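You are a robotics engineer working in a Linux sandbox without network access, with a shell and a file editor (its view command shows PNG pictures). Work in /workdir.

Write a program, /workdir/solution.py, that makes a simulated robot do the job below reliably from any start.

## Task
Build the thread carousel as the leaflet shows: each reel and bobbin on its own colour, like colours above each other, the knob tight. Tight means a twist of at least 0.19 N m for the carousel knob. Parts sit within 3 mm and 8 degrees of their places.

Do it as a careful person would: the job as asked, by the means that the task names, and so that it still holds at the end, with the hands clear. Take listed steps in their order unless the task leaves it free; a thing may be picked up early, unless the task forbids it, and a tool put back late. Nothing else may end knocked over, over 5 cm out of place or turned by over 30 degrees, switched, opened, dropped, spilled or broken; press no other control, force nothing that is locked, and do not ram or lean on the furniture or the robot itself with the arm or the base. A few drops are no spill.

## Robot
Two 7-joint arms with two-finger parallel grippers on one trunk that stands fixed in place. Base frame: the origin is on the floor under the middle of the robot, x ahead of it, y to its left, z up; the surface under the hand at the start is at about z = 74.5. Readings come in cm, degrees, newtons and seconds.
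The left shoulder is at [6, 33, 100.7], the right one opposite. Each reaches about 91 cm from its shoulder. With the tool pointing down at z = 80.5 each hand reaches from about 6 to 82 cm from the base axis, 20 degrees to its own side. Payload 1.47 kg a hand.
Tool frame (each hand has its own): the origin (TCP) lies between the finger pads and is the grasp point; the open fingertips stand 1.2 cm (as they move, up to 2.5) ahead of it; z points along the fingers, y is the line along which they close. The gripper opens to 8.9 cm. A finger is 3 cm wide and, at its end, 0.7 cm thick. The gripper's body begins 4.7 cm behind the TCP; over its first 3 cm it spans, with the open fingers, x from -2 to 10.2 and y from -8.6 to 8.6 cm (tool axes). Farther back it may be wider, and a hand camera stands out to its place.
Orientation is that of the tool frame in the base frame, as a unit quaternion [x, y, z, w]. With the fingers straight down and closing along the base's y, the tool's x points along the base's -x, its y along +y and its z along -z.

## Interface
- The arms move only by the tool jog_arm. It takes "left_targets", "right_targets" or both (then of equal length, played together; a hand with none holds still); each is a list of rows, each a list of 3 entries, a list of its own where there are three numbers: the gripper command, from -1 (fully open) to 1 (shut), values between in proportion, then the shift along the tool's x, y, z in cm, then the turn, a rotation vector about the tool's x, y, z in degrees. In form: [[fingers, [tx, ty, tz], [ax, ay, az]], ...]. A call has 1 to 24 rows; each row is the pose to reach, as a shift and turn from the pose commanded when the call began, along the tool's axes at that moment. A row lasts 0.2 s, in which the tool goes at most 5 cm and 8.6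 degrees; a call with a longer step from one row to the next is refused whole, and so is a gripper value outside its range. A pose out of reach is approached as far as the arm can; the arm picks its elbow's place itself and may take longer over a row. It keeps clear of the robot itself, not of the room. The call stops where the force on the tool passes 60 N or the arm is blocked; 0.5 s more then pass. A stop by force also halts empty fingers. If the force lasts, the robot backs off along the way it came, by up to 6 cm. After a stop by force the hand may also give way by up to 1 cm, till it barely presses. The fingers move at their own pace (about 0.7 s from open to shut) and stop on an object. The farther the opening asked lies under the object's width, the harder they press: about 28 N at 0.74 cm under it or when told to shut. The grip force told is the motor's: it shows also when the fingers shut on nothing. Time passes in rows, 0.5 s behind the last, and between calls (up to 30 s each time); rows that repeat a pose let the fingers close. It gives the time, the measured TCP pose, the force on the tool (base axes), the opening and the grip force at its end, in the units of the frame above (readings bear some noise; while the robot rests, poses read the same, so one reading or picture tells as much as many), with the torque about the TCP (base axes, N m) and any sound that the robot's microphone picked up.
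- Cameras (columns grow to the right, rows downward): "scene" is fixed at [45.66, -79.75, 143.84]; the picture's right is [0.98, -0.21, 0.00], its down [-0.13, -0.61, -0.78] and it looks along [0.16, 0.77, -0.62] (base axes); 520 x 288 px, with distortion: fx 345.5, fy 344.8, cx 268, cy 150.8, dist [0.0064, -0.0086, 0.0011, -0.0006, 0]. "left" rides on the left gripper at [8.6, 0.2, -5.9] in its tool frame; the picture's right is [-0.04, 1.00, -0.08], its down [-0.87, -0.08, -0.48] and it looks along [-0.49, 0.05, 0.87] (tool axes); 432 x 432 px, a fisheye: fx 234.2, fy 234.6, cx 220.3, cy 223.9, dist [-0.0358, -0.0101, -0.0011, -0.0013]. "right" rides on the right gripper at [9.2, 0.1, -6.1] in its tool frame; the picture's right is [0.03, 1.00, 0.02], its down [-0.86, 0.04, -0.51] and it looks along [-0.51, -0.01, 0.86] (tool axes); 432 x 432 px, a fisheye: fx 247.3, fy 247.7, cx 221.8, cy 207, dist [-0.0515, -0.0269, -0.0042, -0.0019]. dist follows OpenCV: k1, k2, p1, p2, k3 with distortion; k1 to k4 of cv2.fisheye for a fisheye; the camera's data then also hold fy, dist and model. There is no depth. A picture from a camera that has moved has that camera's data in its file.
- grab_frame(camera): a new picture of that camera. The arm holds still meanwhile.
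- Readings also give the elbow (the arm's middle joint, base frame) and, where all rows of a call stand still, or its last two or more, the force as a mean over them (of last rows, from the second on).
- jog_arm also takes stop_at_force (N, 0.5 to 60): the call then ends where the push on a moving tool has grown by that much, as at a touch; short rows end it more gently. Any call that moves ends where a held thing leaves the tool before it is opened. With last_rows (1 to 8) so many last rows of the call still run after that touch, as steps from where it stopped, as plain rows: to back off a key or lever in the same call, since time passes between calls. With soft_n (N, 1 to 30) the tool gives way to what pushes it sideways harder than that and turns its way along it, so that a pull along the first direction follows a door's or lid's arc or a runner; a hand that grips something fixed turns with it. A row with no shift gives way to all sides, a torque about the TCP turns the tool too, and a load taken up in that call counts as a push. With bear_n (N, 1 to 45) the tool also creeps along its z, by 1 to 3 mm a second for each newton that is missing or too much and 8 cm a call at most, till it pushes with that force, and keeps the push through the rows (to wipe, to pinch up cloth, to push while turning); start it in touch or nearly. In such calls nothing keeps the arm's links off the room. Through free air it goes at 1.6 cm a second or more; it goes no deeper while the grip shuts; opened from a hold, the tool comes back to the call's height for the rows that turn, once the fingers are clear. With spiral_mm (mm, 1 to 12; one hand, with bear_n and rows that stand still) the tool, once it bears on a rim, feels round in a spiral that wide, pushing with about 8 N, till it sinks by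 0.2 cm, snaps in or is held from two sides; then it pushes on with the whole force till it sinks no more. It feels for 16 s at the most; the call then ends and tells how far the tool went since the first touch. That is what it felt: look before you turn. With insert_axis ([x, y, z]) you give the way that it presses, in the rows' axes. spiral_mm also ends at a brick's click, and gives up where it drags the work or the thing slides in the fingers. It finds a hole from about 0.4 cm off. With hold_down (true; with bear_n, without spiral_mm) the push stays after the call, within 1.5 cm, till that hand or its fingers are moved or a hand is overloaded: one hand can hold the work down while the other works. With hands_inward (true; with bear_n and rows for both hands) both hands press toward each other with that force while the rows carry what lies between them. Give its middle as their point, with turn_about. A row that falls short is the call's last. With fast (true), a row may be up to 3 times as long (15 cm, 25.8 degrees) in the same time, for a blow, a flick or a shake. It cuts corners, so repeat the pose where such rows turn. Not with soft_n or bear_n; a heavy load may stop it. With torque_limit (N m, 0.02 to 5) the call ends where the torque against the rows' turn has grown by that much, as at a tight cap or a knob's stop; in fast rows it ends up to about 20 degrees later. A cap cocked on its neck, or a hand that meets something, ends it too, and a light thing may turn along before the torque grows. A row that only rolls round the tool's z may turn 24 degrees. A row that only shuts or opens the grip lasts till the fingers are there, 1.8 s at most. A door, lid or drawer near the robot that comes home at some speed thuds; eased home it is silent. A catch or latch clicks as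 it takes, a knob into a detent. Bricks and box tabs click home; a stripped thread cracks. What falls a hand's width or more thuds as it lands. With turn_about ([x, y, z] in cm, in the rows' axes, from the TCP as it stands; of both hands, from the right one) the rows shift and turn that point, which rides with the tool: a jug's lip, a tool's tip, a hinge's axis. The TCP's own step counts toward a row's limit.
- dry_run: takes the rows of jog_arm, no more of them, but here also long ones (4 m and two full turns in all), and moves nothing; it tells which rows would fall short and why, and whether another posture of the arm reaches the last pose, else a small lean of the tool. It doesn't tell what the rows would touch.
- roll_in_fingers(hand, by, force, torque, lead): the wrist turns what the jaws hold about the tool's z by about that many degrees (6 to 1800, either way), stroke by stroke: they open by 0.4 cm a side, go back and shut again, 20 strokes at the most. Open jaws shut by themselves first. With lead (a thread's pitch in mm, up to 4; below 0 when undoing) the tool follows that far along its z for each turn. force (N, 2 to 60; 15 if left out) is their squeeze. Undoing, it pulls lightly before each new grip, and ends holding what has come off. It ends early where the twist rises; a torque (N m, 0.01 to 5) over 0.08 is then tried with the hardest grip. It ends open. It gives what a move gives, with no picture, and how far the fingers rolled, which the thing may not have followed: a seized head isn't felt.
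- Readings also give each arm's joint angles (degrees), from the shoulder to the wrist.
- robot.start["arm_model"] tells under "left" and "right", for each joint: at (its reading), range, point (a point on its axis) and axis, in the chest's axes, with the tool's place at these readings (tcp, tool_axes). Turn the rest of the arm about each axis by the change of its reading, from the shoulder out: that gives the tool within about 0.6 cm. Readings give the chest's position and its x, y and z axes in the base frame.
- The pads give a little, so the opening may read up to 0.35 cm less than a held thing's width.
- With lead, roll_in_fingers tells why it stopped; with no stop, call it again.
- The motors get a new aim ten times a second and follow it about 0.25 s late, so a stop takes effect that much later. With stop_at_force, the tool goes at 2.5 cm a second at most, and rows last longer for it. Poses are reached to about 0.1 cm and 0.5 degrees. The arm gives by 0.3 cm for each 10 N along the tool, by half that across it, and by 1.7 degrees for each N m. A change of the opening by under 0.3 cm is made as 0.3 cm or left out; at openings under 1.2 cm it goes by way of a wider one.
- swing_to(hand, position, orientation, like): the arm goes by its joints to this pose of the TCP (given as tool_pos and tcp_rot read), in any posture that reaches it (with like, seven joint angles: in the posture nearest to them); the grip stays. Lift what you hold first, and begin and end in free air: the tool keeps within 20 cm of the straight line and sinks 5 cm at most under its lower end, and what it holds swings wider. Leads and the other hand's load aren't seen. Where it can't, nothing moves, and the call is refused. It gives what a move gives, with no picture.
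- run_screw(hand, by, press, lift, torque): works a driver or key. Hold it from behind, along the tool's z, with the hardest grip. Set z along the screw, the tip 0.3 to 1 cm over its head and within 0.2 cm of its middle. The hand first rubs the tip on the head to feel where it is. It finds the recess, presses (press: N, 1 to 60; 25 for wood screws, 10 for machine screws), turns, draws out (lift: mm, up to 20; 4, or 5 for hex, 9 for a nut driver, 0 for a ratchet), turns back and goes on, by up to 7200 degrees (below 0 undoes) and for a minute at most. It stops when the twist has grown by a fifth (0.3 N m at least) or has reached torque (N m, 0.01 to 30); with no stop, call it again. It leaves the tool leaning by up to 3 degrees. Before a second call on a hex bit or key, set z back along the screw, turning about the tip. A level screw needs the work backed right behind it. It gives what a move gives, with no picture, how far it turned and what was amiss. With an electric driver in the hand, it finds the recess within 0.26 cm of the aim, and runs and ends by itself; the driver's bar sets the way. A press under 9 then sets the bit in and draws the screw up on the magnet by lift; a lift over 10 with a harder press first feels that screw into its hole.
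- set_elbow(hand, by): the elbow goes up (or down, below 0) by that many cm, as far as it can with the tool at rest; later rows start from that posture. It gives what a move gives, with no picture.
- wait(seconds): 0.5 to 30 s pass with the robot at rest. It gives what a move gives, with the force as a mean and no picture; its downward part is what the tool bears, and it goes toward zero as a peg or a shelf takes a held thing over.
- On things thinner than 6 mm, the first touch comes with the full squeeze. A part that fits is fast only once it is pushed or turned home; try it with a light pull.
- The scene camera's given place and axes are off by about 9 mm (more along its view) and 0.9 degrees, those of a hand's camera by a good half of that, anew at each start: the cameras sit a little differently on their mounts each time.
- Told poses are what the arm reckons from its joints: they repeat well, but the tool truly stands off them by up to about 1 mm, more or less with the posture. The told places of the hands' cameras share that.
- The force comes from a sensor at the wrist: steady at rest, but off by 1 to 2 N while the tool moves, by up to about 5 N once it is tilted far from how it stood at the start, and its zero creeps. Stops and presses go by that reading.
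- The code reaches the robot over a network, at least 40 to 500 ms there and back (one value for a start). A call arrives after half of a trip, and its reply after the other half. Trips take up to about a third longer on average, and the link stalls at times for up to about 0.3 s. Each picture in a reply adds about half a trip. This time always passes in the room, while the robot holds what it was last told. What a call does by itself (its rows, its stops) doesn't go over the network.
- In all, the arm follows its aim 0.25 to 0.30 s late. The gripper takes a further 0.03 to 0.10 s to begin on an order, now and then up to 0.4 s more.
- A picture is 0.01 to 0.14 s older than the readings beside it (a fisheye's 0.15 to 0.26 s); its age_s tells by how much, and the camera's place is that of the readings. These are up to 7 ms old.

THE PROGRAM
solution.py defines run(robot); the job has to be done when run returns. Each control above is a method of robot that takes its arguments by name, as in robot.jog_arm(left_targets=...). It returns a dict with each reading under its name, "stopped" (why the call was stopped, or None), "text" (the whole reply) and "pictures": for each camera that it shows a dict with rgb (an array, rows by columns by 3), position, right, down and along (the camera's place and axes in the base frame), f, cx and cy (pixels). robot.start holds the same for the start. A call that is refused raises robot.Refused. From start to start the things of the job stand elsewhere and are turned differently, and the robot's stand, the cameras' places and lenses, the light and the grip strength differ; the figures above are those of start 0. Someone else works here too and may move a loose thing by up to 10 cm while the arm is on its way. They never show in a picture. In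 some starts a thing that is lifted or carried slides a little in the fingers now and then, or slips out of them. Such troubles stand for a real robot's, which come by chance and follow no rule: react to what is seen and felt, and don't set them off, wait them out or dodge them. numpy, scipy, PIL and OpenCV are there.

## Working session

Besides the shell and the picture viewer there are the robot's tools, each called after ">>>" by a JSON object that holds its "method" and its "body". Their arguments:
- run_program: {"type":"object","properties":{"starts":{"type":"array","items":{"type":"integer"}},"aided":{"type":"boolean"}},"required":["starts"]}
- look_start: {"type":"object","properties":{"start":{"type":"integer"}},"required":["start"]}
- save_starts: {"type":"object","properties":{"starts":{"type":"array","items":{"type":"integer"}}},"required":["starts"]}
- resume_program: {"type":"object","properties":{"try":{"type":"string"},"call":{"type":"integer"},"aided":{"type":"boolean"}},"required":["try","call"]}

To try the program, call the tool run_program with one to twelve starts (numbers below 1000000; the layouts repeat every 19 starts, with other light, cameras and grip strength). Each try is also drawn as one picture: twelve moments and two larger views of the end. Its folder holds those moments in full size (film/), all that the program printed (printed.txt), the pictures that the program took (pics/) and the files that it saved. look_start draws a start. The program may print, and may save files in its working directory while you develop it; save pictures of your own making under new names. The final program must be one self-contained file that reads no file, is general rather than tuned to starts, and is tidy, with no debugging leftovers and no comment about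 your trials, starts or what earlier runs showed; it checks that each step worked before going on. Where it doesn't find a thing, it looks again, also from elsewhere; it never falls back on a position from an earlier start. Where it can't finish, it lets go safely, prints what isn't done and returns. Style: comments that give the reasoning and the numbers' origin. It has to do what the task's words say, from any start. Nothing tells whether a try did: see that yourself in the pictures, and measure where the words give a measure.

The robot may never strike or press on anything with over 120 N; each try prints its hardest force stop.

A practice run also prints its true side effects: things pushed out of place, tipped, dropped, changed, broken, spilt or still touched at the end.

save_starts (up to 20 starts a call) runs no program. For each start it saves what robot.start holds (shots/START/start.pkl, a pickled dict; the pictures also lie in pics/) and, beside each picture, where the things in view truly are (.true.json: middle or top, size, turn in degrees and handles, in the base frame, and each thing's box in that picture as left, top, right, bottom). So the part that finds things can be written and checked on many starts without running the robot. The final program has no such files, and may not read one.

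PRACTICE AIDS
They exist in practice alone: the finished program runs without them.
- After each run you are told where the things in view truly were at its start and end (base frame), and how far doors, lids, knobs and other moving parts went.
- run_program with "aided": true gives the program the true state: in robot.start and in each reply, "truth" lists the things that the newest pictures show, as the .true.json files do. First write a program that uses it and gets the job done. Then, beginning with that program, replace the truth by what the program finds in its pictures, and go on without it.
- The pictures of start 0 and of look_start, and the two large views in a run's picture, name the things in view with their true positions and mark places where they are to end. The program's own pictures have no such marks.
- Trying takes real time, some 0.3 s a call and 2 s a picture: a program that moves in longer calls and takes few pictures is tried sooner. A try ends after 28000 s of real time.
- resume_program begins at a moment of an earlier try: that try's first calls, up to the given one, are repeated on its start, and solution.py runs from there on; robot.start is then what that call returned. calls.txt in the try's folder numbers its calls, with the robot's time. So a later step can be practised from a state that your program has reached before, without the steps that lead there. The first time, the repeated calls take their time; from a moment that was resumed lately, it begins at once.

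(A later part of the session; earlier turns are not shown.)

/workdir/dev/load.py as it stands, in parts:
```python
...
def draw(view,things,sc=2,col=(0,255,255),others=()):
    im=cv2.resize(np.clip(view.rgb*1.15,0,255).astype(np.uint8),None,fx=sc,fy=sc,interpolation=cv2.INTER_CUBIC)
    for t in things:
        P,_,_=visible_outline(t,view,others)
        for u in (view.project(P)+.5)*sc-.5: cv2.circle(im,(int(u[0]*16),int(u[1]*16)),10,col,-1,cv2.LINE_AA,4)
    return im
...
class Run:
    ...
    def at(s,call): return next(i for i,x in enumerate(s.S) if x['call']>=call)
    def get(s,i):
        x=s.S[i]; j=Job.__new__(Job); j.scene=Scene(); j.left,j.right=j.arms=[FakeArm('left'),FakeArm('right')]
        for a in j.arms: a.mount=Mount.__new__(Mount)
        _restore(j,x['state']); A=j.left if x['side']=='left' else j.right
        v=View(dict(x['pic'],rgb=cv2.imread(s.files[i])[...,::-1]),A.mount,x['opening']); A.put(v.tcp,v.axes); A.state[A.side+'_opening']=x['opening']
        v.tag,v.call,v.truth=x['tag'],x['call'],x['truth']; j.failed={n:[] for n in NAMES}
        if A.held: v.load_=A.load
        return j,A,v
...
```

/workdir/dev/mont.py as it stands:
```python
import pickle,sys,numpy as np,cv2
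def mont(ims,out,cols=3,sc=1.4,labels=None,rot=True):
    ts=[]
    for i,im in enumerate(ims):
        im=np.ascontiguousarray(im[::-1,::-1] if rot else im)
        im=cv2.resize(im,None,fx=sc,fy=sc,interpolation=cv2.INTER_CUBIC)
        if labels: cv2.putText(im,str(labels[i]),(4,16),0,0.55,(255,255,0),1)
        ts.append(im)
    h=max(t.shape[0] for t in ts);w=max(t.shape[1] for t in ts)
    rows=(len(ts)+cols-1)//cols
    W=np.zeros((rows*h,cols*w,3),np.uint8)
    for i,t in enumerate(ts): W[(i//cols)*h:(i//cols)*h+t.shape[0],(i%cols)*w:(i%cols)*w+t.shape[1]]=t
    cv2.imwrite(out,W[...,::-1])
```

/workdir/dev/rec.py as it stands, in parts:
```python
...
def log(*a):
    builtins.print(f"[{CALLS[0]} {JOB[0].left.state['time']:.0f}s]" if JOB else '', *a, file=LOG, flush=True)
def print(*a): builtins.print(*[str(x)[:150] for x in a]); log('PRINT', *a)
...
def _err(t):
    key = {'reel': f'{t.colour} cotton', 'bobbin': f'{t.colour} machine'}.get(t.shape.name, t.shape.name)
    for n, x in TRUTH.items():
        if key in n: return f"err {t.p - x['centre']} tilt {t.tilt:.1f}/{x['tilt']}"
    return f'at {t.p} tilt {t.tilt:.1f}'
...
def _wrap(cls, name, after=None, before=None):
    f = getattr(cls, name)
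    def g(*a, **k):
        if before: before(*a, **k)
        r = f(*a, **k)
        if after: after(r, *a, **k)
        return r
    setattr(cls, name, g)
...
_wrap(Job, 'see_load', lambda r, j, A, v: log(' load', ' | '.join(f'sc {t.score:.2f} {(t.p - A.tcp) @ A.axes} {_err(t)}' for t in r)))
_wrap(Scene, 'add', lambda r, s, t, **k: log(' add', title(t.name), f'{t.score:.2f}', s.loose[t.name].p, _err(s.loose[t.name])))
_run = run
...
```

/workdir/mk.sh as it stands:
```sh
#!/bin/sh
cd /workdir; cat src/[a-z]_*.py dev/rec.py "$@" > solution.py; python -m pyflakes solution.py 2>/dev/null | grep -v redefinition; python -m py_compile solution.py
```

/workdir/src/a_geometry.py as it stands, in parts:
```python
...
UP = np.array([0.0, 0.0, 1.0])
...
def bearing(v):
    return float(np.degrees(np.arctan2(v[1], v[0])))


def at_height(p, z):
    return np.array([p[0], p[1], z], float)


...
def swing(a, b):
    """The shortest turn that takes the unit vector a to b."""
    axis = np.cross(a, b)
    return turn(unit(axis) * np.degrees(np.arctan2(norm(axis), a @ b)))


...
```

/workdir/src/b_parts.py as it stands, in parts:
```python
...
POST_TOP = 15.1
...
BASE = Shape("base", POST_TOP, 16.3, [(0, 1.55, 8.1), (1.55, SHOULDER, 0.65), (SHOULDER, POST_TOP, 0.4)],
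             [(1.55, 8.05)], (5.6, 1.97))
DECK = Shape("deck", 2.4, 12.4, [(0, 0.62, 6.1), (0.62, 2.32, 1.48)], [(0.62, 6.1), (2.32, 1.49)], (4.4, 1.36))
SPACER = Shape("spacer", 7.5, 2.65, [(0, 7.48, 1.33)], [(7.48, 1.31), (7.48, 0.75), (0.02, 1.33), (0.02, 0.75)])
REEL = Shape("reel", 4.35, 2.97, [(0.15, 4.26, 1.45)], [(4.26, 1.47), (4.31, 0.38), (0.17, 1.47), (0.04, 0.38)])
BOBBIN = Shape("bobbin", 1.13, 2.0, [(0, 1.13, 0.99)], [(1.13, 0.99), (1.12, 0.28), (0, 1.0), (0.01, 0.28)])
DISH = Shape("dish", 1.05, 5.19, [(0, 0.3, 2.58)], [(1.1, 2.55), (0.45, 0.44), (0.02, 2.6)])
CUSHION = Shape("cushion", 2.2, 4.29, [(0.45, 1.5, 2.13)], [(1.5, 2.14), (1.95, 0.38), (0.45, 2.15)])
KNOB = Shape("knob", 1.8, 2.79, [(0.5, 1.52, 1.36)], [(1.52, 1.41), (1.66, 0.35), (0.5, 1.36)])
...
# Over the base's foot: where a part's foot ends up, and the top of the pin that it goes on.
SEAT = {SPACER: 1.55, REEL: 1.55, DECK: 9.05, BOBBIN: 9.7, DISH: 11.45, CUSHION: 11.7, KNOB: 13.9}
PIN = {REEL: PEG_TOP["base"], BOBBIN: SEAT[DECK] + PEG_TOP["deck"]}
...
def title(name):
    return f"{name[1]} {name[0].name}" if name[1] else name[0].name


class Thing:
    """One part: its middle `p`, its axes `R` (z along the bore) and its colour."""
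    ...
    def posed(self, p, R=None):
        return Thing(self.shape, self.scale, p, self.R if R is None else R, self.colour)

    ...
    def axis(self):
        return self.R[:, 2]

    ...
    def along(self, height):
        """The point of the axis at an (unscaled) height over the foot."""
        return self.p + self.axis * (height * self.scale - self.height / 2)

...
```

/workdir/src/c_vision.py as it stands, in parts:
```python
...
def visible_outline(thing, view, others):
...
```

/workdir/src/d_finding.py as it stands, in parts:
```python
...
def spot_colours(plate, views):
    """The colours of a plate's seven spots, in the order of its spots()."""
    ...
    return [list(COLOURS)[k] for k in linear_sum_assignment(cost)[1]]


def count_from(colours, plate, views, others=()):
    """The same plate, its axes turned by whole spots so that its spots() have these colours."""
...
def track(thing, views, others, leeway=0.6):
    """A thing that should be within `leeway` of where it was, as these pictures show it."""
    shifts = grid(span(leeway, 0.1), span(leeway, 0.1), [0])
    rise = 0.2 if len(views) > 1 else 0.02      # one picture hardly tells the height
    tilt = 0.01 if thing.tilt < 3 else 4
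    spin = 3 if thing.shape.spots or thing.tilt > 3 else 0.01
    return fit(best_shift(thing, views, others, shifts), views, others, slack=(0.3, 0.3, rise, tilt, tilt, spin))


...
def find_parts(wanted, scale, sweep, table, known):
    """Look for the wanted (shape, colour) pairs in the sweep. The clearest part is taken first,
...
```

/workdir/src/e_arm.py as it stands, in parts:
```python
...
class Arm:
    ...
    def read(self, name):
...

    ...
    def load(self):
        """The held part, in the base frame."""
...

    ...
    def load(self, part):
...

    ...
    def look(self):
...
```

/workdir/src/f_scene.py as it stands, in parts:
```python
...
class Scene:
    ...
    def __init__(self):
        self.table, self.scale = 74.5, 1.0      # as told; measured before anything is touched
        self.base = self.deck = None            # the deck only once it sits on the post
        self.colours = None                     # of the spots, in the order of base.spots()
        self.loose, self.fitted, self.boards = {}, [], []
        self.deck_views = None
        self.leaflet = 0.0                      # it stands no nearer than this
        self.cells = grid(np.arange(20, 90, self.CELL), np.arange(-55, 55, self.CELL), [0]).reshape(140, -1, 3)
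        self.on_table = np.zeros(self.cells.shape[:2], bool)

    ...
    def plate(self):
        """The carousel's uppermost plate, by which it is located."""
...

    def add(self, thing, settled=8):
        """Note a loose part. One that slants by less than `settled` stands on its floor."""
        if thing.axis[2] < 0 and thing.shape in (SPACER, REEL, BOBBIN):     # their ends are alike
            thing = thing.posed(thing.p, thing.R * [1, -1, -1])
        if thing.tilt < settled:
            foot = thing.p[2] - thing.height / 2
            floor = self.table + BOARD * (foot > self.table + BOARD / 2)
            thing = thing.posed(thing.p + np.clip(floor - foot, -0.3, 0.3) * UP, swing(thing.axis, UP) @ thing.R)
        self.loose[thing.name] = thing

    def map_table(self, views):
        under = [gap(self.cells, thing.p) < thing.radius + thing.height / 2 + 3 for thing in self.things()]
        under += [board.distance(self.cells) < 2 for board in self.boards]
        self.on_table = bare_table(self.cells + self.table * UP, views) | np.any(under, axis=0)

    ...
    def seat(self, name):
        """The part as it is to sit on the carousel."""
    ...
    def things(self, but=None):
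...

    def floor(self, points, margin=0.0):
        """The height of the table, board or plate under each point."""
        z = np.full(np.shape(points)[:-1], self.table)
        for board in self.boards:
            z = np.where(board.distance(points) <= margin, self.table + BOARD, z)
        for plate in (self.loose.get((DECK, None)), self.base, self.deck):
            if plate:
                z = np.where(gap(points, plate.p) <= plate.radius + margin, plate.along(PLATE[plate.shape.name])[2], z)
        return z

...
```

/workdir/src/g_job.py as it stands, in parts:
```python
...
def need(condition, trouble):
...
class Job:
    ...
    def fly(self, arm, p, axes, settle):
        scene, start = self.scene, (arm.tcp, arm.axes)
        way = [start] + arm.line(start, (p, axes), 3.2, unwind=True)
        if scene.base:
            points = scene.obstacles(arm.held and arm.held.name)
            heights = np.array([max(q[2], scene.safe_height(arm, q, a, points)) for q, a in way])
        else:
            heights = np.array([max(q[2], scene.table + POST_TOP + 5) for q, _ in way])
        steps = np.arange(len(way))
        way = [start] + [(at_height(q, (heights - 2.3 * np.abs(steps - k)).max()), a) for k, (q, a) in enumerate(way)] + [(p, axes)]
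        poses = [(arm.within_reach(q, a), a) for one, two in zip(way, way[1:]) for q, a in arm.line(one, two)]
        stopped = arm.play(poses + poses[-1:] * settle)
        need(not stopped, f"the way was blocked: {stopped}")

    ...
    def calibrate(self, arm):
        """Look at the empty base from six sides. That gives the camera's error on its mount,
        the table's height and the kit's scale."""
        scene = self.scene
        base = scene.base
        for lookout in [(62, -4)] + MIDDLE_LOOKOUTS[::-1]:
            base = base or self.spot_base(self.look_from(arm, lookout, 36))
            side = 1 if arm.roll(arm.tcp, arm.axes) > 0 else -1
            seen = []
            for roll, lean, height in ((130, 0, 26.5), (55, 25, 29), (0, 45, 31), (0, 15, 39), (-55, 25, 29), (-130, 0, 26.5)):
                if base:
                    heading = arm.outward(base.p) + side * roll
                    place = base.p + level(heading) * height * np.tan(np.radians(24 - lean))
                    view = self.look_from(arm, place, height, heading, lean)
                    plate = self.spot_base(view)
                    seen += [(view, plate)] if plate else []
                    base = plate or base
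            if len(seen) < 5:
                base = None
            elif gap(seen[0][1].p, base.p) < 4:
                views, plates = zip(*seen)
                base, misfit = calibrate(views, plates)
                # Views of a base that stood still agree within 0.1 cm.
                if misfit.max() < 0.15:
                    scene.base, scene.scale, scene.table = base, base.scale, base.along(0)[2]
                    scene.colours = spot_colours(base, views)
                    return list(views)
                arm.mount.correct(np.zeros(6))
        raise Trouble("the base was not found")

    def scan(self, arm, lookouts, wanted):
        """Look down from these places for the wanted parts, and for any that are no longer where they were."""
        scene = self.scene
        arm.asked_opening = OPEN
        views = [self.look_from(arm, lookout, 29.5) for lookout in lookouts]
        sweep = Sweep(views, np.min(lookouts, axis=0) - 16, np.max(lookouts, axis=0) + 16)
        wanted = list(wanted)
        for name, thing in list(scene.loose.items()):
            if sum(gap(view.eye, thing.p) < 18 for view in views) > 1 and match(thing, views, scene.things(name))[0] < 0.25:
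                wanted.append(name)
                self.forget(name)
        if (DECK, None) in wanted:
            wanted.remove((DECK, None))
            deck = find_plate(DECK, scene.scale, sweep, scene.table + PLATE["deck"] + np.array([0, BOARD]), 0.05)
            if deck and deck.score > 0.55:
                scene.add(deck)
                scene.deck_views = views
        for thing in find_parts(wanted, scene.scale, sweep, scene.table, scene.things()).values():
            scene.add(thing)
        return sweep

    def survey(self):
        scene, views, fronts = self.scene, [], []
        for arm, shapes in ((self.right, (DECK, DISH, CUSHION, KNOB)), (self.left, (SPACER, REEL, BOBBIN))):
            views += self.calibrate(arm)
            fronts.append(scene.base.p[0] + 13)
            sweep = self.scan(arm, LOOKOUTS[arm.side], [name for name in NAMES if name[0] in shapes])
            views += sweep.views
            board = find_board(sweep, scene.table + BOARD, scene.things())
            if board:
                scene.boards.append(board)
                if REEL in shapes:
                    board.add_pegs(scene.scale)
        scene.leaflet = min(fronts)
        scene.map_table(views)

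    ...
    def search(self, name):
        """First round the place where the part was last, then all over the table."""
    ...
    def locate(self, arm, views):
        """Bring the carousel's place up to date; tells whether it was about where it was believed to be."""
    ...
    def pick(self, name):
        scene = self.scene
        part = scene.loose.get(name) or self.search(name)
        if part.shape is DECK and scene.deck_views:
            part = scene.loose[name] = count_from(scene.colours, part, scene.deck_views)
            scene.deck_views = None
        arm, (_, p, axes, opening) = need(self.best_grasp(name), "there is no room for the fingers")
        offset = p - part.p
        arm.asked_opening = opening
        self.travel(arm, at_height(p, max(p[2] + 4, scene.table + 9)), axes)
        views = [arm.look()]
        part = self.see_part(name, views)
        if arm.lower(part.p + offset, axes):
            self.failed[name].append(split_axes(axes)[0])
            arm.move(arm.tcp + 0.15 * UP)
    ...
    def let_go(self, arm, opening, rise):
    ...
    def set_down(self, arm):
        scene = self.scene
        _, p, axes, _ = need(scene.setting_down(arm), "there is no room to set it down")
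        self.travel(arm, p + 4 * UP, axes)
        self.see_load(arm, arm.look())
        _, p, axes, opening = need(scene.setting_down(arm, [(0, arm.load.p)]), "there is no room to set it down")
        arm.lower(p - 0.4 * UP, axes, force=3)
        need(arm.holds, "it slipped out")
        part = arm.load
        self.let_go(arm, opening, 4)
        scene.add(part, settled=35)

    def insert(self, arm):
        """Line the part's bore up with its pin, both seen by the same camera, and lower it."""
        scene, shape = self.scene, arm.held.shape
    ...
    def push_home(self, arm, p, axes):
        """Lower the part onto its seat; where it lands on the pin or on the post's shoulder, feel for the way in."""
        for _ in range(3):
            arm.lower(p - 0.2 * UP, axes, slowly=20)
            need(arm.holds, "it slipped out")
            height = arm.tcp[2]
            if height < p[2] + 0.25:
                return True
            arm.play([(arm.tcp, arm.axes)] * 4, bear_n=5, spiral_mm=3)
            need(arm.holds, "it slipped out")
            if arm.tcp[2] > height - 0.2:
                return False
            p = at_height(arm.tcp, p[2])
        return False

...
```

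View /tmp/m.png

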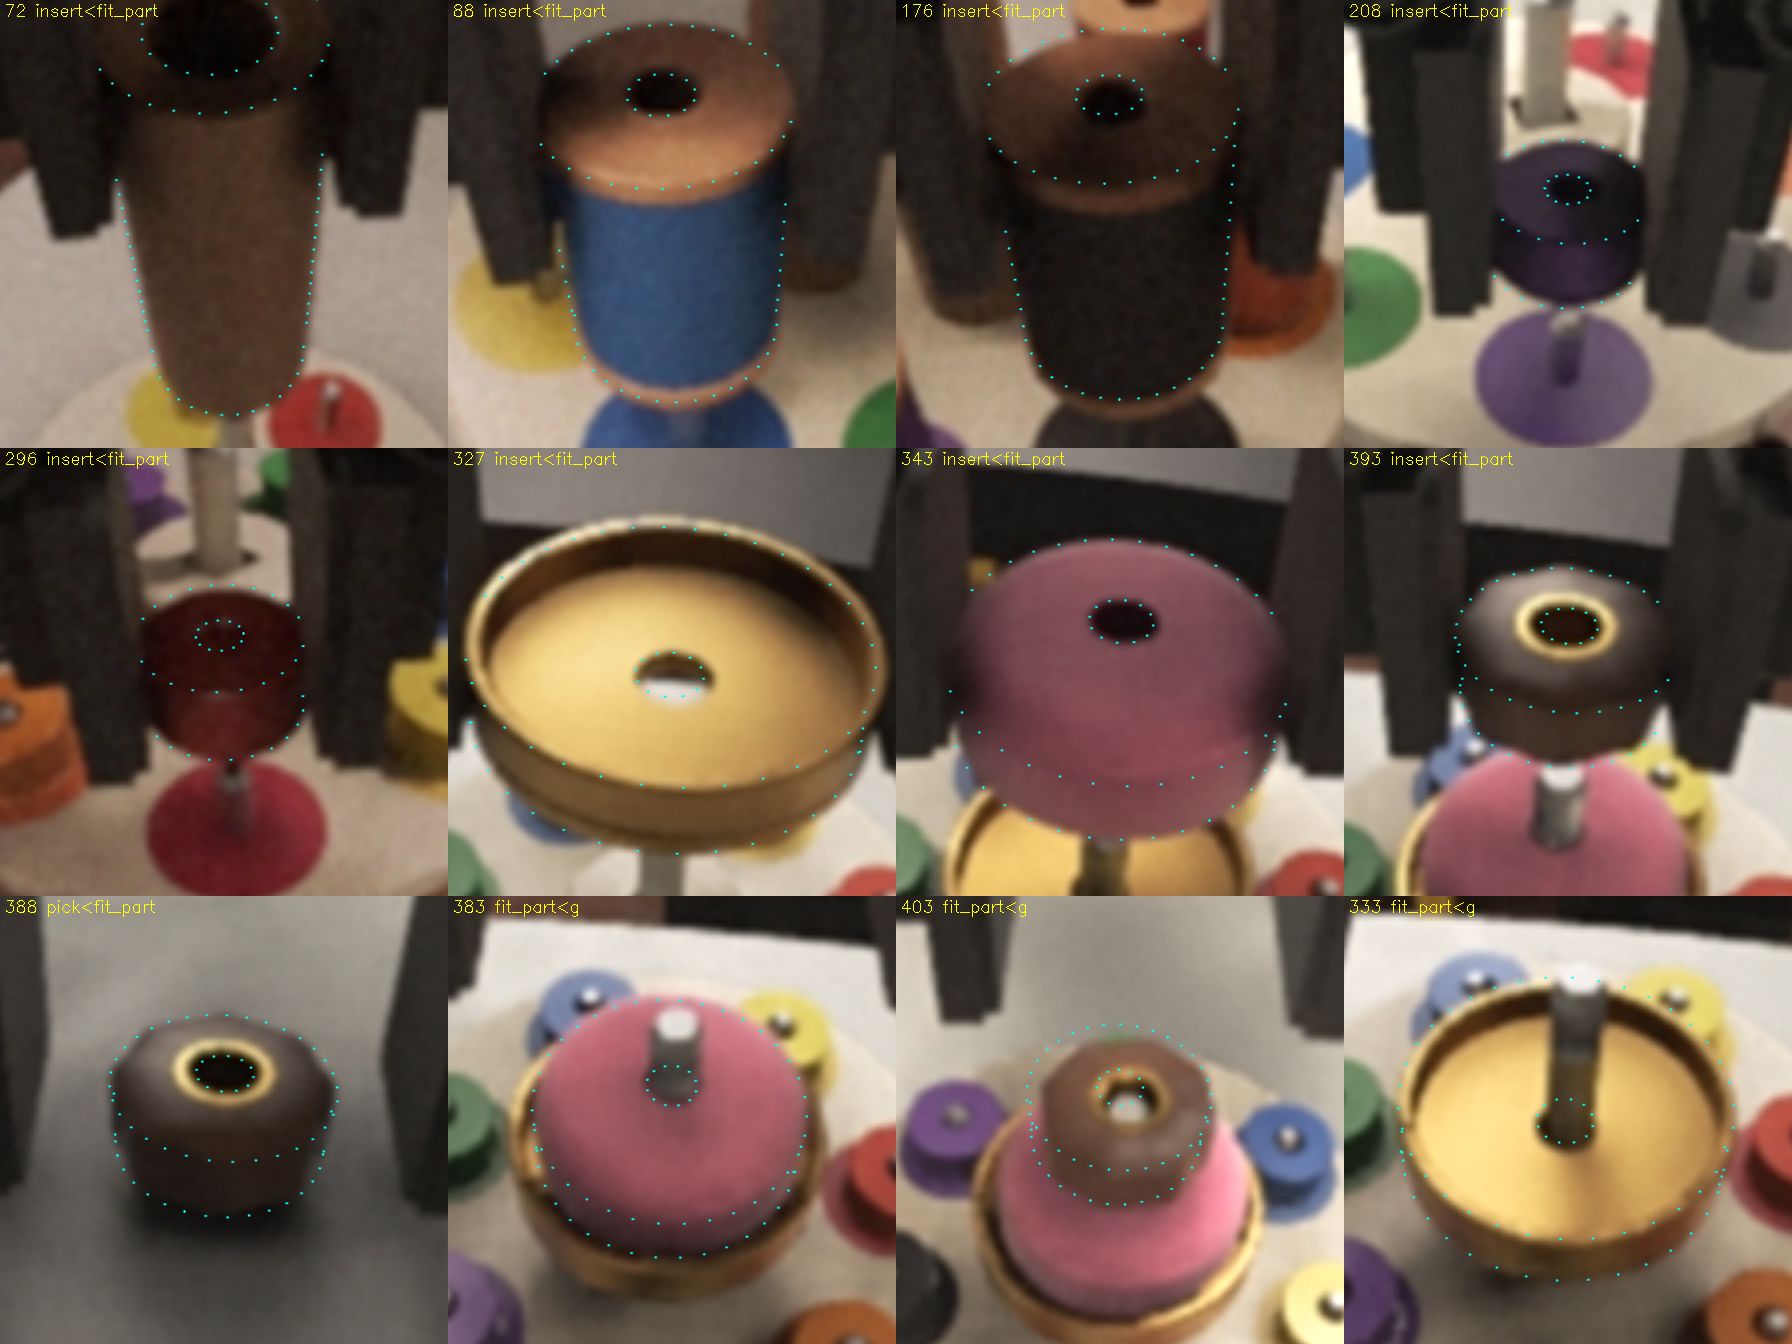

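```bash
cd /workdir && python - <<'E'
def sub(f,a,b):
    s=open(f).read(); assert s.count(a)==1,(f,a,s.count(a)); open(f,'w').write(s.replace(a,b))
sub('src/d_finding.py','''    rise = 0.2 if len(views) > 1 else 0.02      # one picture hardly tells the height
''','')
sub('src/d_finding.py','''slack=(0.3, 0.3, rise, tilt, tilt, spin))''','''slack=(0.3, 0.3, 0.001, tilt, tilt, spin))''')
E
cat > dev/ed.py <<'E'
def sub(f,a,b):
    f='/workdir/'+f; s=open(f).read(); assert s.count(a)==1,(f,a,s.count(a)); open(f,'w').write(s.replace(a,b))
def between(f,a,b,new):
    f='/workdir/'+f; s=open(f).read(); i=s.index(a); k=s.index(b,i+1) if b else len(s); open(f,'w').write(s[:i]+new+s[k:])
E
cat > /tmp/t.py <<'E'
exec(open('/workdir/dev/load.py').read())
R=Run('011_start0'); ims=[];L=[]
for c in (199,206,208,294,296,303,325,327,333,341,343,377,379,383,391,393,403):
    j,A,v=R.get(R.at(c)); S=j.scene; v.load=A.load if A.held else None
    tz=74.49 if A.side=='right' else 74.42
    S.base=S.base.posed(at_height(S.base.p,tz+S.base.height/2)); S.deck=S.deck.posed(at_height(S.deck.p,tz+9.08+S.deck.height/2))
    b=track(S.base,[v],S.things(S.base.name)); d=track(S.deck,[v],S.things(S.deck.name))
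    print(c,A.side,b.p,f'{b.score:.2f}',len(visible_outline(b,v,S.things(S.base.name))[0]),'deck',d.p,f'{d.score:.2f} {bearing(b.R[:,0]):.1f} {bearing(d.R[:,0]):.1f}',[(t['centre'],t['yaw']) for t in v.truth if 'base' in t['name']])
    if c in (325,327,393): ims.append(draw(v,[b],2,others=S.things(S.base.name))[150:750,130:730])
mont(ims,'/tmp/m.png',cols=3,sc=1)
E
python /tmp/t.py
```

```text
199 right [45.43 -2.9  82.05] 0.69 73 deck [45.39 -2.84 84.77] 0.85 55.1 54.9 [([45.5, -2.8, 82.1], 145.0)]
206 right [45.43 -2.88 82.05] 0.79 95 deck [45.38 -2.82 84.77] 0.90 55.1 54.9 [([45.5, -2.8, 82.1], 145.0)]
208 right [45.47 -2.87 82.05] 0.73 99 deck [45.41 -2.78 84.77] 0.79 55.1 54.7 [([45.5, -2.8, 82.1], 145.0)]
294 left [45.43 -2.91 81.98] 0.68 90 deck [45.46 -2.95 84.7 ] 0.86 55.1 53.7 [([45.5, -2.8, 82.1], 145.0)]
296 left [45.44 -2.9  81.98] 0.73 97 deck [45.48 -2.96 84.7 ] 0.76 55.1 53.8 [([45.5, -2.8, 82.1], 145.0)]
303 left [45.68 -2.88 81.98] 0.72 94 deck [45.7  -2.93 84.7 ] 0.75 55.9 55.7 [([45.7, -2.8, 82.1], 146.0)]
325 right [45.69 -2.92 82.05] 0.66 73 deck [45.69 -2.93 84.77] 0.80 56.1 56.0 [([45.7, -2.8, 82.1], 146.0)]
327 right [45.67 -2.88 82.05] 0.67 69 deck [45.66 -2.89 84.77] 0.78 56.1 55.9 [([45.7, -2.8, 82.1], 146.0)]
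333 right [45.67 -2.87 82.05] 0.70 67 deck [45.68 -2.9  84.77] 0.75 56.0 56.0 [([45.7, -2.8, 82.1], 146.0)]
341 right [45.69 -2.85 82.05] 0.60 65 deck [45.71 -2.88 84.77] 0.73 55.8 55.9 [([45.7, -2.8, 82.1], 146.0)]
343 right [45.69 -2.85 82.05] 0.64 62 deck [45.7  -2.88 84.77] 0.81 56.0 55.9 [([45.7, -2.8, 82.1], 146.0)]
377 right [44.57 -3.46 82.05] 0.39 46 deck [44.66 -3.44 84.77] 0.66 53.3 53.6 [([44.6, -3.4, 82.1], 144.0)]
379 right [44.61 -3.49 82.05] 0.63 64 deck [44.69 -3.45 84.77] 0.76 53.5 53.4 [([44.6, -3.4, 82.1], 144.0)]
383 right [44.61 -3.47 82.05] 0.63 64 deck [44.69 -3.44 84.77] 0.79 53.5 53.4 [([44.6, -3.4, 82.1], 144.0)]
391 right [44.59 -3.48 82.05] 0.61 66 deck [44.66 -3.43 84.77] 0.75 53.5 53.4 [([44.6, -3.4, 82.1], 144.0)]
393 right [44.6  -3.49 82.05] 0.64 66 deck [44.67 -3.45 84.77] 0.77 53.5 53.4 [([44.6, -3.4, 82.1], 144.0)]
403 right [44.52 -3.41 82.05] 0.60 69 deck [44.59 -3.4  84.77] 0.85 52.5 52.5 [([44.6, -3.4, 82.1], 143.0)]
```

View /tmp/m.png

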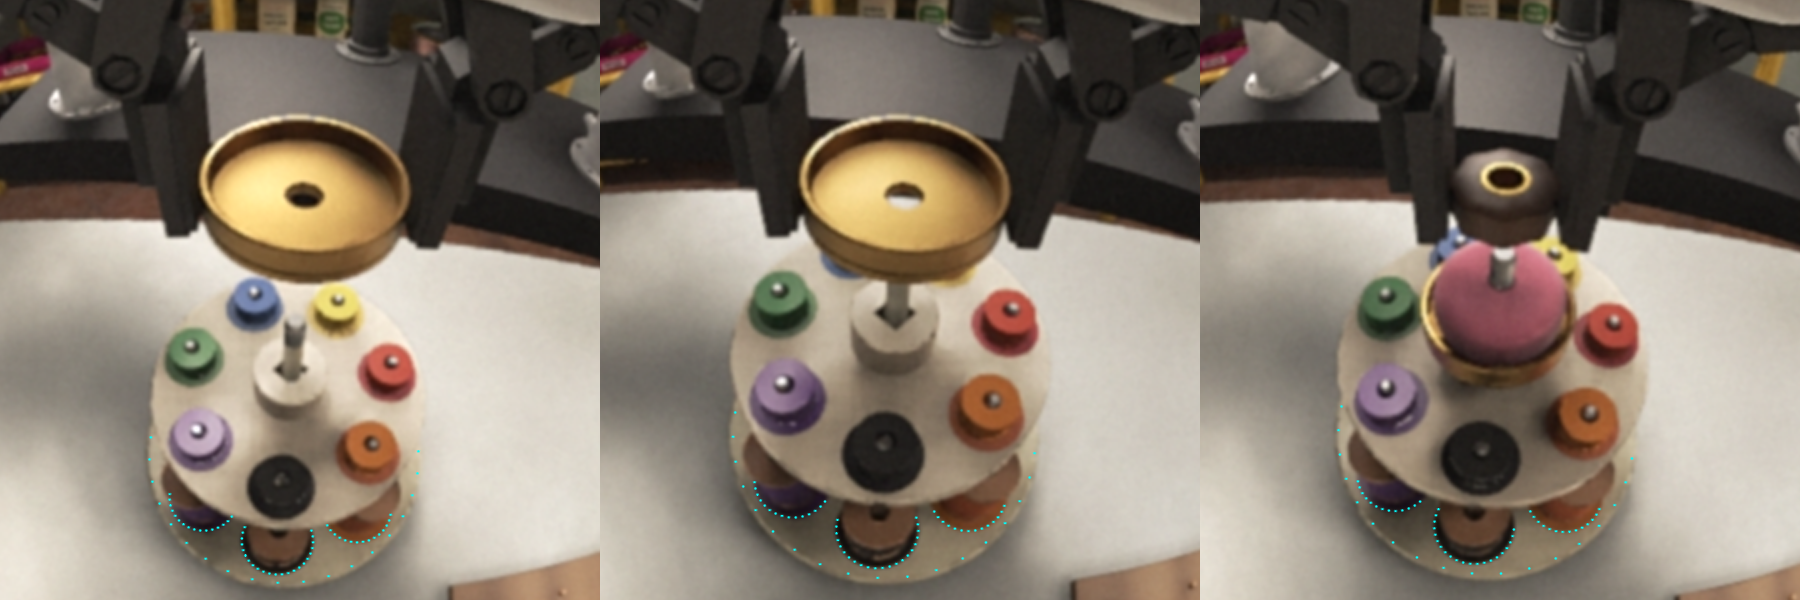

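```bash
cd /workdir && python - <<'E'
exec(open('/workdir/dev/ed.py').read())
sub('src/b_parts.py','DECK: 9.05, BOBBIN: 9.7, DISH: 11.45, CUSHION: 11.7,','DECK: 9.07, BOBBIN: 9.72, DISH: 11.5, CUSHION: 11.95,')
between('src/f_scene.py','    def add(self','    def map_table','''    def settled(self, thing, slant=8):
        """A part that slants by less than this stands flat on its floor, whose height is known better than its own."""
        if thing.axis[2] < 0 and thing.shape in (SPACER, REEL, BOBBIN):     # their ends are alike
            thing = thing.posed(thing.p, thing.R * [1, -1, -1])
        if thing.tilt > slant:
            return thing
        foot = thing.p[2] - thing.height / 2
        sink = min((foot - self.floor(thing.p, margin, thing.shape) for margin in (0, thing.radius)), key=abs)
        return thing.posed(thing.p - sink * (abs(sink) < 0.65) * UP, swing(thing.axis, UP) @ thing.R)

''')
sub('src/f_scene.py','def floor(self, points, margin=0.0):','def floor(self, points, margin=0.0, but=None):')
sub('src/f_scene.py','''            if plate:
                z = np''','''            if plate and plate.shape is not but:
                z = np''')
sub('src/f_scene.py','''        self.deck_views = None
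''','')
sub('src/d_finding.py','''    tilt = 0.01 if thing.tilt < 3 else 4
''','''    tilt, rise = (0.01, 0.001) if thing.tilt < 3 else (4, 0.03)
''')
sub('src/d_finding.py','(0.3, 0.3, 0.001, tilt','(0.3, 0.3, rise, tilt')
J='src/g_job.py'
sub(J,'''        need(not stopped, f"the way was blocked: {stopped}")''','''        need(arm.holds or not arm.held, "it slipped out")
        need(not stopped, f"the way was blocked: {stopped}")''')
sub(J,'''                    scene.base, scene.scale, scene.table = base, base.scale, base.along(0)[2]
                    scene.colours = spot_colours(base, views)
''','''                    scene.measured(base, views)
''')
sub('src/f_scene.py','''    def settled(self''','''    def measured(self, base, views):
        """Take in one hand's measure of the base; the second hand's is averaged with the first."""
        share = 0.5 if self.base else 1.0
        self.scale += share * (base.scale - self.scale)
        self.table += share * (base.along(0)[2] - self.table)
        self.colours = self.colours or spot_colours(base, views)
        self.base = Thing(BASE, self.scale, at_height(base.p, self.table + self.scale * POST_TOP / 2),
                          count_from(self.colours, base, views).R)
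        self.leaflet = min(self.leaflet, base.p[0] + 13)

    def settled(self''')
sub('src/f_scene.py','''self.leaflet = 0.0                      # it stands no nearer than this''','''self.leaflet = np.inf                   # it stands behind the base, no nearer than this''')
sub(J,'''                scene.add(deck)
                scene.deck_views = views
        for thing in find_parts(wanted, scene.scale, sweep, scene.table, scene.things()).values():
            scene.add(thing)
''','''                scene.loose[deck.name] = count_from(scene.colours, deck, views)
        scene.loose.update(find_parts(wanted, scene.scale, sweep, scene.table, scene.things()))
''')
sub(J,'scene, views, fronts = self.scene, [], []','scene, views = self.scene, []')
sub(J,'''            fronts.append(scene.base.p[0] + 13)
''','')
sub(J,'''        scene.leaflet = min(fronts)
''','')
sub(J,'''        part = scene.loose.get(name) or self.search(name)
        if part.shape is DECK and scene.deck_views:
            part = scene.loose[name] = count_from(scene.colours, part, scene.deck_views)
            scene.deck_views = None
''','''        part = scene.loose[name] = scene.settled(scene.loose.get(name) or self.search(name))
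''')
sub(J,'''        scene.add(part, settled=35)''','''        scene.loose[part.name] = scene.settled(part, 35)''')
sub(J,'if height < p[2] + 0.25:','if height < p[2] + (0.25 if arm.held.shape is KNOB else 0.5):')
sub(J,'''        self.let_go(arm, opening, 4)
        arm.look()
''','''        self.let_go(arm, opening, 4)
        view = arm.look()
        self.locate(arm, [view])
        track(scene.seat(name), [view], scene.things(name), 0.3)
''')
sub('dev/rec.py','''_wrap(Scene, 'add', lambda r, s, t, **k: log(' add', title(t.name), f'{t.score:.2f}', s.loose[t.name].p, _err(s.loose[t.name])))''',
'''_wrap(Job, 'scan', lambda r, j, A, l, W: [log(' found', title(n), *((f'{j.scene.loose[n].score:.2f}', j.scene.loose[n].p, _err(j.scene.loose[n])) if n in j.scene.loose else ['NOT'])) for n in W])''')
E
./mk.sh
```

```text
(no output)
```

>>> {"method": "run_program", "body": {"starts": [2,4,6,13], "aided": true}}

```text
start 2: the program ran to its end; ended at 177 s after 120 calls; force stops 0; side effects: none; picture: runs/012_start2/film.png
truly, at the start (base frame, cm): carousel base middle [65.4, -10.2, 82.0], turned 34.0 degrees; orange cotton reel middle [68.6, 21.6, 77.3], turned -19.0 degrees; orange machine bobbin middle [48.8, 20.0, 74.8], turned -35.0 degrees; purple cotton reel middle [61.7, 15.3, 77.3], turned 54.0 degrees; purple machine bobbin middle [65.7, 30.4, 75.6], turned 161.0 degrees; yellow cotton reel middle [55.0, 32.8, 76.5], turned 174.0 degrees; yellow machine bobbin middle [56.3, 13.8, 75.6], turned -123.0 degrees; green cotton reel middle [66.8, 16.3, 77.3], turned -58.0 degrees; green machine bobbin middle [61.4, 21.3, 75.6], turned 75.0 degrees; blue cotton reel middle [75.6, 28.2, 77.3], turned -67.0 degrees; blue machine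 bobbin middle [64.7, 26.3, 75.6], turned -93.0 degrees; red cotton reel middle [72.0, 4.8, 75.7], turned 6.0 degrees; red machine bobbin middle [53.9, 23.8, 75.6], turned 75.0 degrees; black cotton reel middle [61.7, 32.3, 76.5], turned 12.0 degrees; black machine bobbin middle [53.0, 17.6, 75.6], turned -98.0 degrees; wooden spacer middle [66.8, 10.2, 78.9], turned -175.0 degrees
truly, at the end (base frame, cm): carousel base middle [46.2, -4.8, 82.0], turned 52.0 degrees; orange cotton reel middle [68.6, 21.6, 77.3], turned -19.0 degrees; orange machine bobbin middle [48.8, 20.0, 74.8], turned -35.0 degrees; purple cotton reel middle [61.7, 15.3, 77.3], turned 54.0 degrees; purple machine bobbin middle [65.7, 30.4, 75.6], turned 161.0 degrees; yellow cotton reel middle [55.0, 32.8, 76.5], turned 174.0 degrees; yellow machine bobbin middle [56.3, 13.8, 75.6], turned -123.0 degrees; green cotton reel middle [66.8, 16.3, 77.3], turned -58.0 degrees; green machine bobbin middle [61.4, 21.3, 75.6], turned 75.0 degrees; blue cotton reel middle [75.6, 28.2, 77.3], turned -67.0 degrees; blue machine bobbin middle [64.7, 26.3, 75.6], turned -93.0 degrees; red cotton reel middle [72.0, 4.8, 75.7], turned 6.0 degrees; red machine bobbin middle [53.9, 23.8, 75.6], turned 75.0 degrees; black cotton reel middle [61.7, 32.3, 76.5], turned 12.0 degrees; black machine bobbin middle [53.0, 17.6, 75.6], turned -98.0 degrees; wooden spacer middle [66.8, 10.2, 78.9], turned -175.0 degrees
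The spacer: jog_arm was refused: row 1 steps farther than a row can; nothing moved
The spacer: jog_arm was refused: row 1 steps farther than a row can; nothing moved
The spacer: jog_arm was refused: row 1 steps farther than a row can; nothing moved
The spacer: jog_arm was refused: row 1 steps farther than a row can; nothing moved
The spacer: jog_arm was refused: row 1 steps farther than a row can; nothing moved
The spacer: jog_arm was refused: row 1 steps farther than a row can; nothing moved
The spacer: the jaws shut to 1.5 cm
The spacer: jog_arm was refused: row 2 steps farther than a row can; nothing moved
Stopped: the spacer could not be fitted.
Not fitted: spacer, red reel, orange reel, yellow reel, green reel, blue reel, purple reel, black reel, deck, red bobbin, orange bobbin, yellow bobbin
real 181 cpu 25

start 4: the program ran to its end; ended at 894 s after 405 calls; force stops 0; side effects: none; picture: runs/012_start4/film.png
truly, at the start (base frame, cm): carousel base middle [65.3, -0.9, 83.0], turned -73.0 degrees; orange cotton reel middle [63.9, 17.8, 78.3], turned 130.0 degrees; orange machine bobbin middle [80.7, 9.2, 75.8], turned -5.0 degrees; green cotton reel middle [67.9, 31.5, 78.3], turned 129.0 degrees; green machine bobbin middle [60.6, 28.1, 76.6], turned 59.0 degrees; yellow cotton reel middle [76.9, 23.0, 78.3], turned 161.0 degrees; yellow machine bobbin middle [57.2, 32.4, 76.6], turned -5.0 degrees; blue cotton reel middle [84.2, 29.8, 76.7], turned -81.0 degrees; blue machine bobbin middle [54.6, 17.4, 75.8], turned 6.0 degrees; purple cotton reel middle [71.4, 24.6, 78.3], turned 140.0 degrees; purple machine bobbin middle [65.7, 24.0, 76.6], turned 75.0 degrees; red cotton reel middle [82.5, 23.3, 77.5], turned 32.0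 degrees; red machine bobbin middle [68.2, 27.4, 76.6], turned 176.0 degrees; black cotton reel middle [71.3, 20.3, 78.3], turned -159.0 degrees; black machine bobbin middle [57.3, 21.2, 76.6], turned 58.0 degrees; wooden spacer middle [73.4, 32.3, 79.9], turned 125.0 degrees
truly, at the end (base frame, cm): 
The yellow bobbin: it slipped out
roll the grip shut on nothing 0.8100000000000023 60.0
The knob is not tight.
real 1371 cpu 67

start 6: the program ran to its end; ended at 1202 s after 565 calls; force stops 0; side effects: none; picture: runs/012_start6/film.png
truly, at the start (base frame, cm): carousel base middle [61.4, -7.8, 82.1], turned 98.0 degrees; red cotton reel middle [75.5, 16.3, 77.5], turned 43.0 degrees; red machine bobbin middle [52.8, 19.8, 75.9], turned 56.0 degrees; green cotton reel middle [65.5, 30.4, 77.5], turned 66.0 degrees; green machine bobbin middle [54.8, 29.6, 75.9], turned 3.0 degrees; yellow cotton reel middle [50.7, 14.3, 76.8], turned 53.0 degrees; yellow machine bobbin middle [54.6, 15.2, 75.9], turned -82.0 degrees; blue cotton reel middle [60.3, 18.7, 77.5], turned 62.0 degrees; blue machine bobbin middle [61.6, 27.0, 75.9], turned -140.0 degrees; orange cotton reel middle [66.1, 17.5, 77.5], turned -42.0 degrees; orange machine bobbin middle [58.1, 10.6, 75.9], turned 84.0 degrees; purple cotton reel middle [64.6, 22.8, 77.5], turned -56.0 degrees; purple machine bobbin middle [60.9, 30.4, 75.9], turned -56.0 degrees; black cotton reel middle [72.9, 33.7, 77.5], turned 118.0 degrees; black machine bobbin middle [68.9, 28.8, 75.9], turned -35.0 degrees; wooden spacer middle [79.3, 21.1, 78.3], turned 118.0 degrees
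truly, at the end (base frame, cm): carousel base middle [53.3, -6.9, 82.1], turned 98.0 degrees; red cotton reel middle [59.0, -6.1, 78.3], turned -44.0 degrees; red machine bobbin middle [57.7, -6.4, 84.9], turned -10.0 degrees; green cotton reel middle [56.1, -2.0, 78.3], turned -116.0 degrees; green machine bobbin middle [55.6, -3.1, 84.9], turned -145.0 degrees; yellow cotton reel middle [51.4, -1.6, 78.3], turned 167.0 degrees; yellow machine bobbin middle [54.6, 15.2, 75.9], turned -76.0 degrees; blue cotton reel middle [48.0, -5.2, 78.3], turned -176.0 degrees; blue machine bobbin middle [49.1, -5.6, 84.9], turned 120.0 degrees; orange cotton reel middle [48.6, -10.0, 78.3], turned -163.0 degrees; orange machine bobbin middle [49.7, -9.4, 84.9], turned -55.0 degrees; purple cotton reel middle [52.8, -12.5, 78.3], turned -90.0 degrees; purple machine bobbin middle [51.4, 42.3, 75.5], turned 108.0 degrees; black cotton reel middle [57.3, -10.8, 78.3], turned -48.0 degrees; black machine bobbin middle [51.3, 42.5, 77.0], turned -13.0 degrees; wooden spacer middle [53.3, -6.9, 79.9], turned 119.0 degrees
The yellow bobbin: it slipped out
The purple bobbin: it does not go on
Setting down: there is no room to set it down
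The purple bobbin: it does not go on
Setting down: there is no room to set it down
The purple bobbin: it does not go on
The purple bobbin: it does not go on
The purple bobbin: it does not go on
Setting down: it slipped out
The black bobbin: it does not go on
The black bobbin: it does not go on
The black bobbin: it does not go on
The black bobbin: it does not go on
The black bobbin: it does not go on
The black bobbin: it does not go on
Setting down: there is no room to set it down
The black bobbin: it does not go on
The black bobbin: it does not go on
Setting down: there is no room to set it down
Stopped: the black bobbin could not be fitted.
Not fitted: yellow bobbin, purple bobbin, black bobbin, dish, cushion, knob.
real 1416 cpu 98

start 13: the program ran to its end; ended at 376 s after 195 calls; force stops 0; side effects: none; picture: runs/012_start13/film.png
truly, at the start (base frame, cm): carousel base middle [55.4, -1.8, 81.8], turned 90.0 degrees; orange cotton reel middle [57.9, 30.7, 77.2], turned 106.0 degrees; orange machine bobbin middle [51.8, 30.5, 75.6], turned -62.0 degrees; green cotton reel middle [60.6, 21.0, 77.2], turned 124.0 degrees; green machine bobbin middle [46.5, 30.4, 75.6], turned 174.0 degrees; yellow cotton reel middle [69.5, 8.6, 76.5], turned 25.0 degrees; yellow machine bobbin middle [62.7, 13.7, 75.6], turned -32.0 degrees; blue cotton reel middle [53.0, 16.5, 77.2], turned -93.0 degrees; blue machine bobbin middle [43.5, 24.9, 74.8], turned 113.0 degrees; purple cotton reel middle [61.8, 27.5, 77.2], turned 171.0 degrees; purple machine bobbin middle [51.4, 21.5, 75.6], turned 114.0 degrees; red cotton reel middle [71.9, 23.9, 76.5], turned -47.0 degrees; red machine bobbin middle [57.2, 27.8, 75.6], turned 88.0 degrees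; black cotton reel middle [71.0, 15.8, 76.8], turned 103.0 degrees; black machine bobbin middle [48.2, 20.8, 75.6], turned 160.0 degrees; wooden spacer middle [65.0, 32.0, 78.8], turned -118.0 degrees
truly, at the end (base frame, cm): carousel base middle [45.3, -3.3, 81.8], turned 49.0 degrees; orange cotton reel middle [57.9, 30.7, 77.2], turned 106.0 degrees; orange machine bobbin middle [51.8, 30.5, 75.6], turned -62.0 degrees; green cotton reel middle [60.6, 21.0, 77.2], turned 124.0 degrees; green machine bobbin middle [46.5, 30.4, 75.6], turned 174.0 degrees; yellow cotton reel middle [69.5, 8.6, 76.5], turned 25.0 degrees; yellow machine bobbin middle [62.7, 13.7, 75.6], turned -32.0 degrees; blue cotton reel middle [53.0, 16.5, 77.2], turned -93.0 degrees; blue machine bobbin middle [43.5, 24.9, 74.8], turned 113.0 degrees; purple cotton reel middle [61.8, 27.5, 77.2], turned 171.0 degrees; purple machine bobbin middle [51.4, 21.5, 75.6], turned 114.0 degrees; red cotton reel middle [71.9, 23.9, 76.5], turned -47.0 degrees; red machine bobbin middle [57.2, 27.8, 75.6], turned 88.0 degrees; black cotton reel middle [71.0, 15.9, 76.8], turned 103.0 degrees; black machine bobbin middle [48.2, 20.8, 75.6], turned 160.0 degrees; wooden spacer middle [50.5, 44.5, 78.0], turned -121.0 degrees
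The spacer: the jaws shut to 1.4 cm
The spacer: the jaws shut to 1.4 cm
The spacer: the jaws shut to 1.4 cm
The spacer: the jaws shut to 1.4 cm
The spacer: it does not go on
The spacer: it does not go on
The spacer: it does not go on
The spacer: it does not go on
Stopped: the spacer could not be fitted.
Not fitted: spacer, red reel, orange reel, yellow reel, green reel, blue reel, purple reel, black reel, deck, red bobbin, orange bobbin, yellow bobbin
real 392 cpu 29
```

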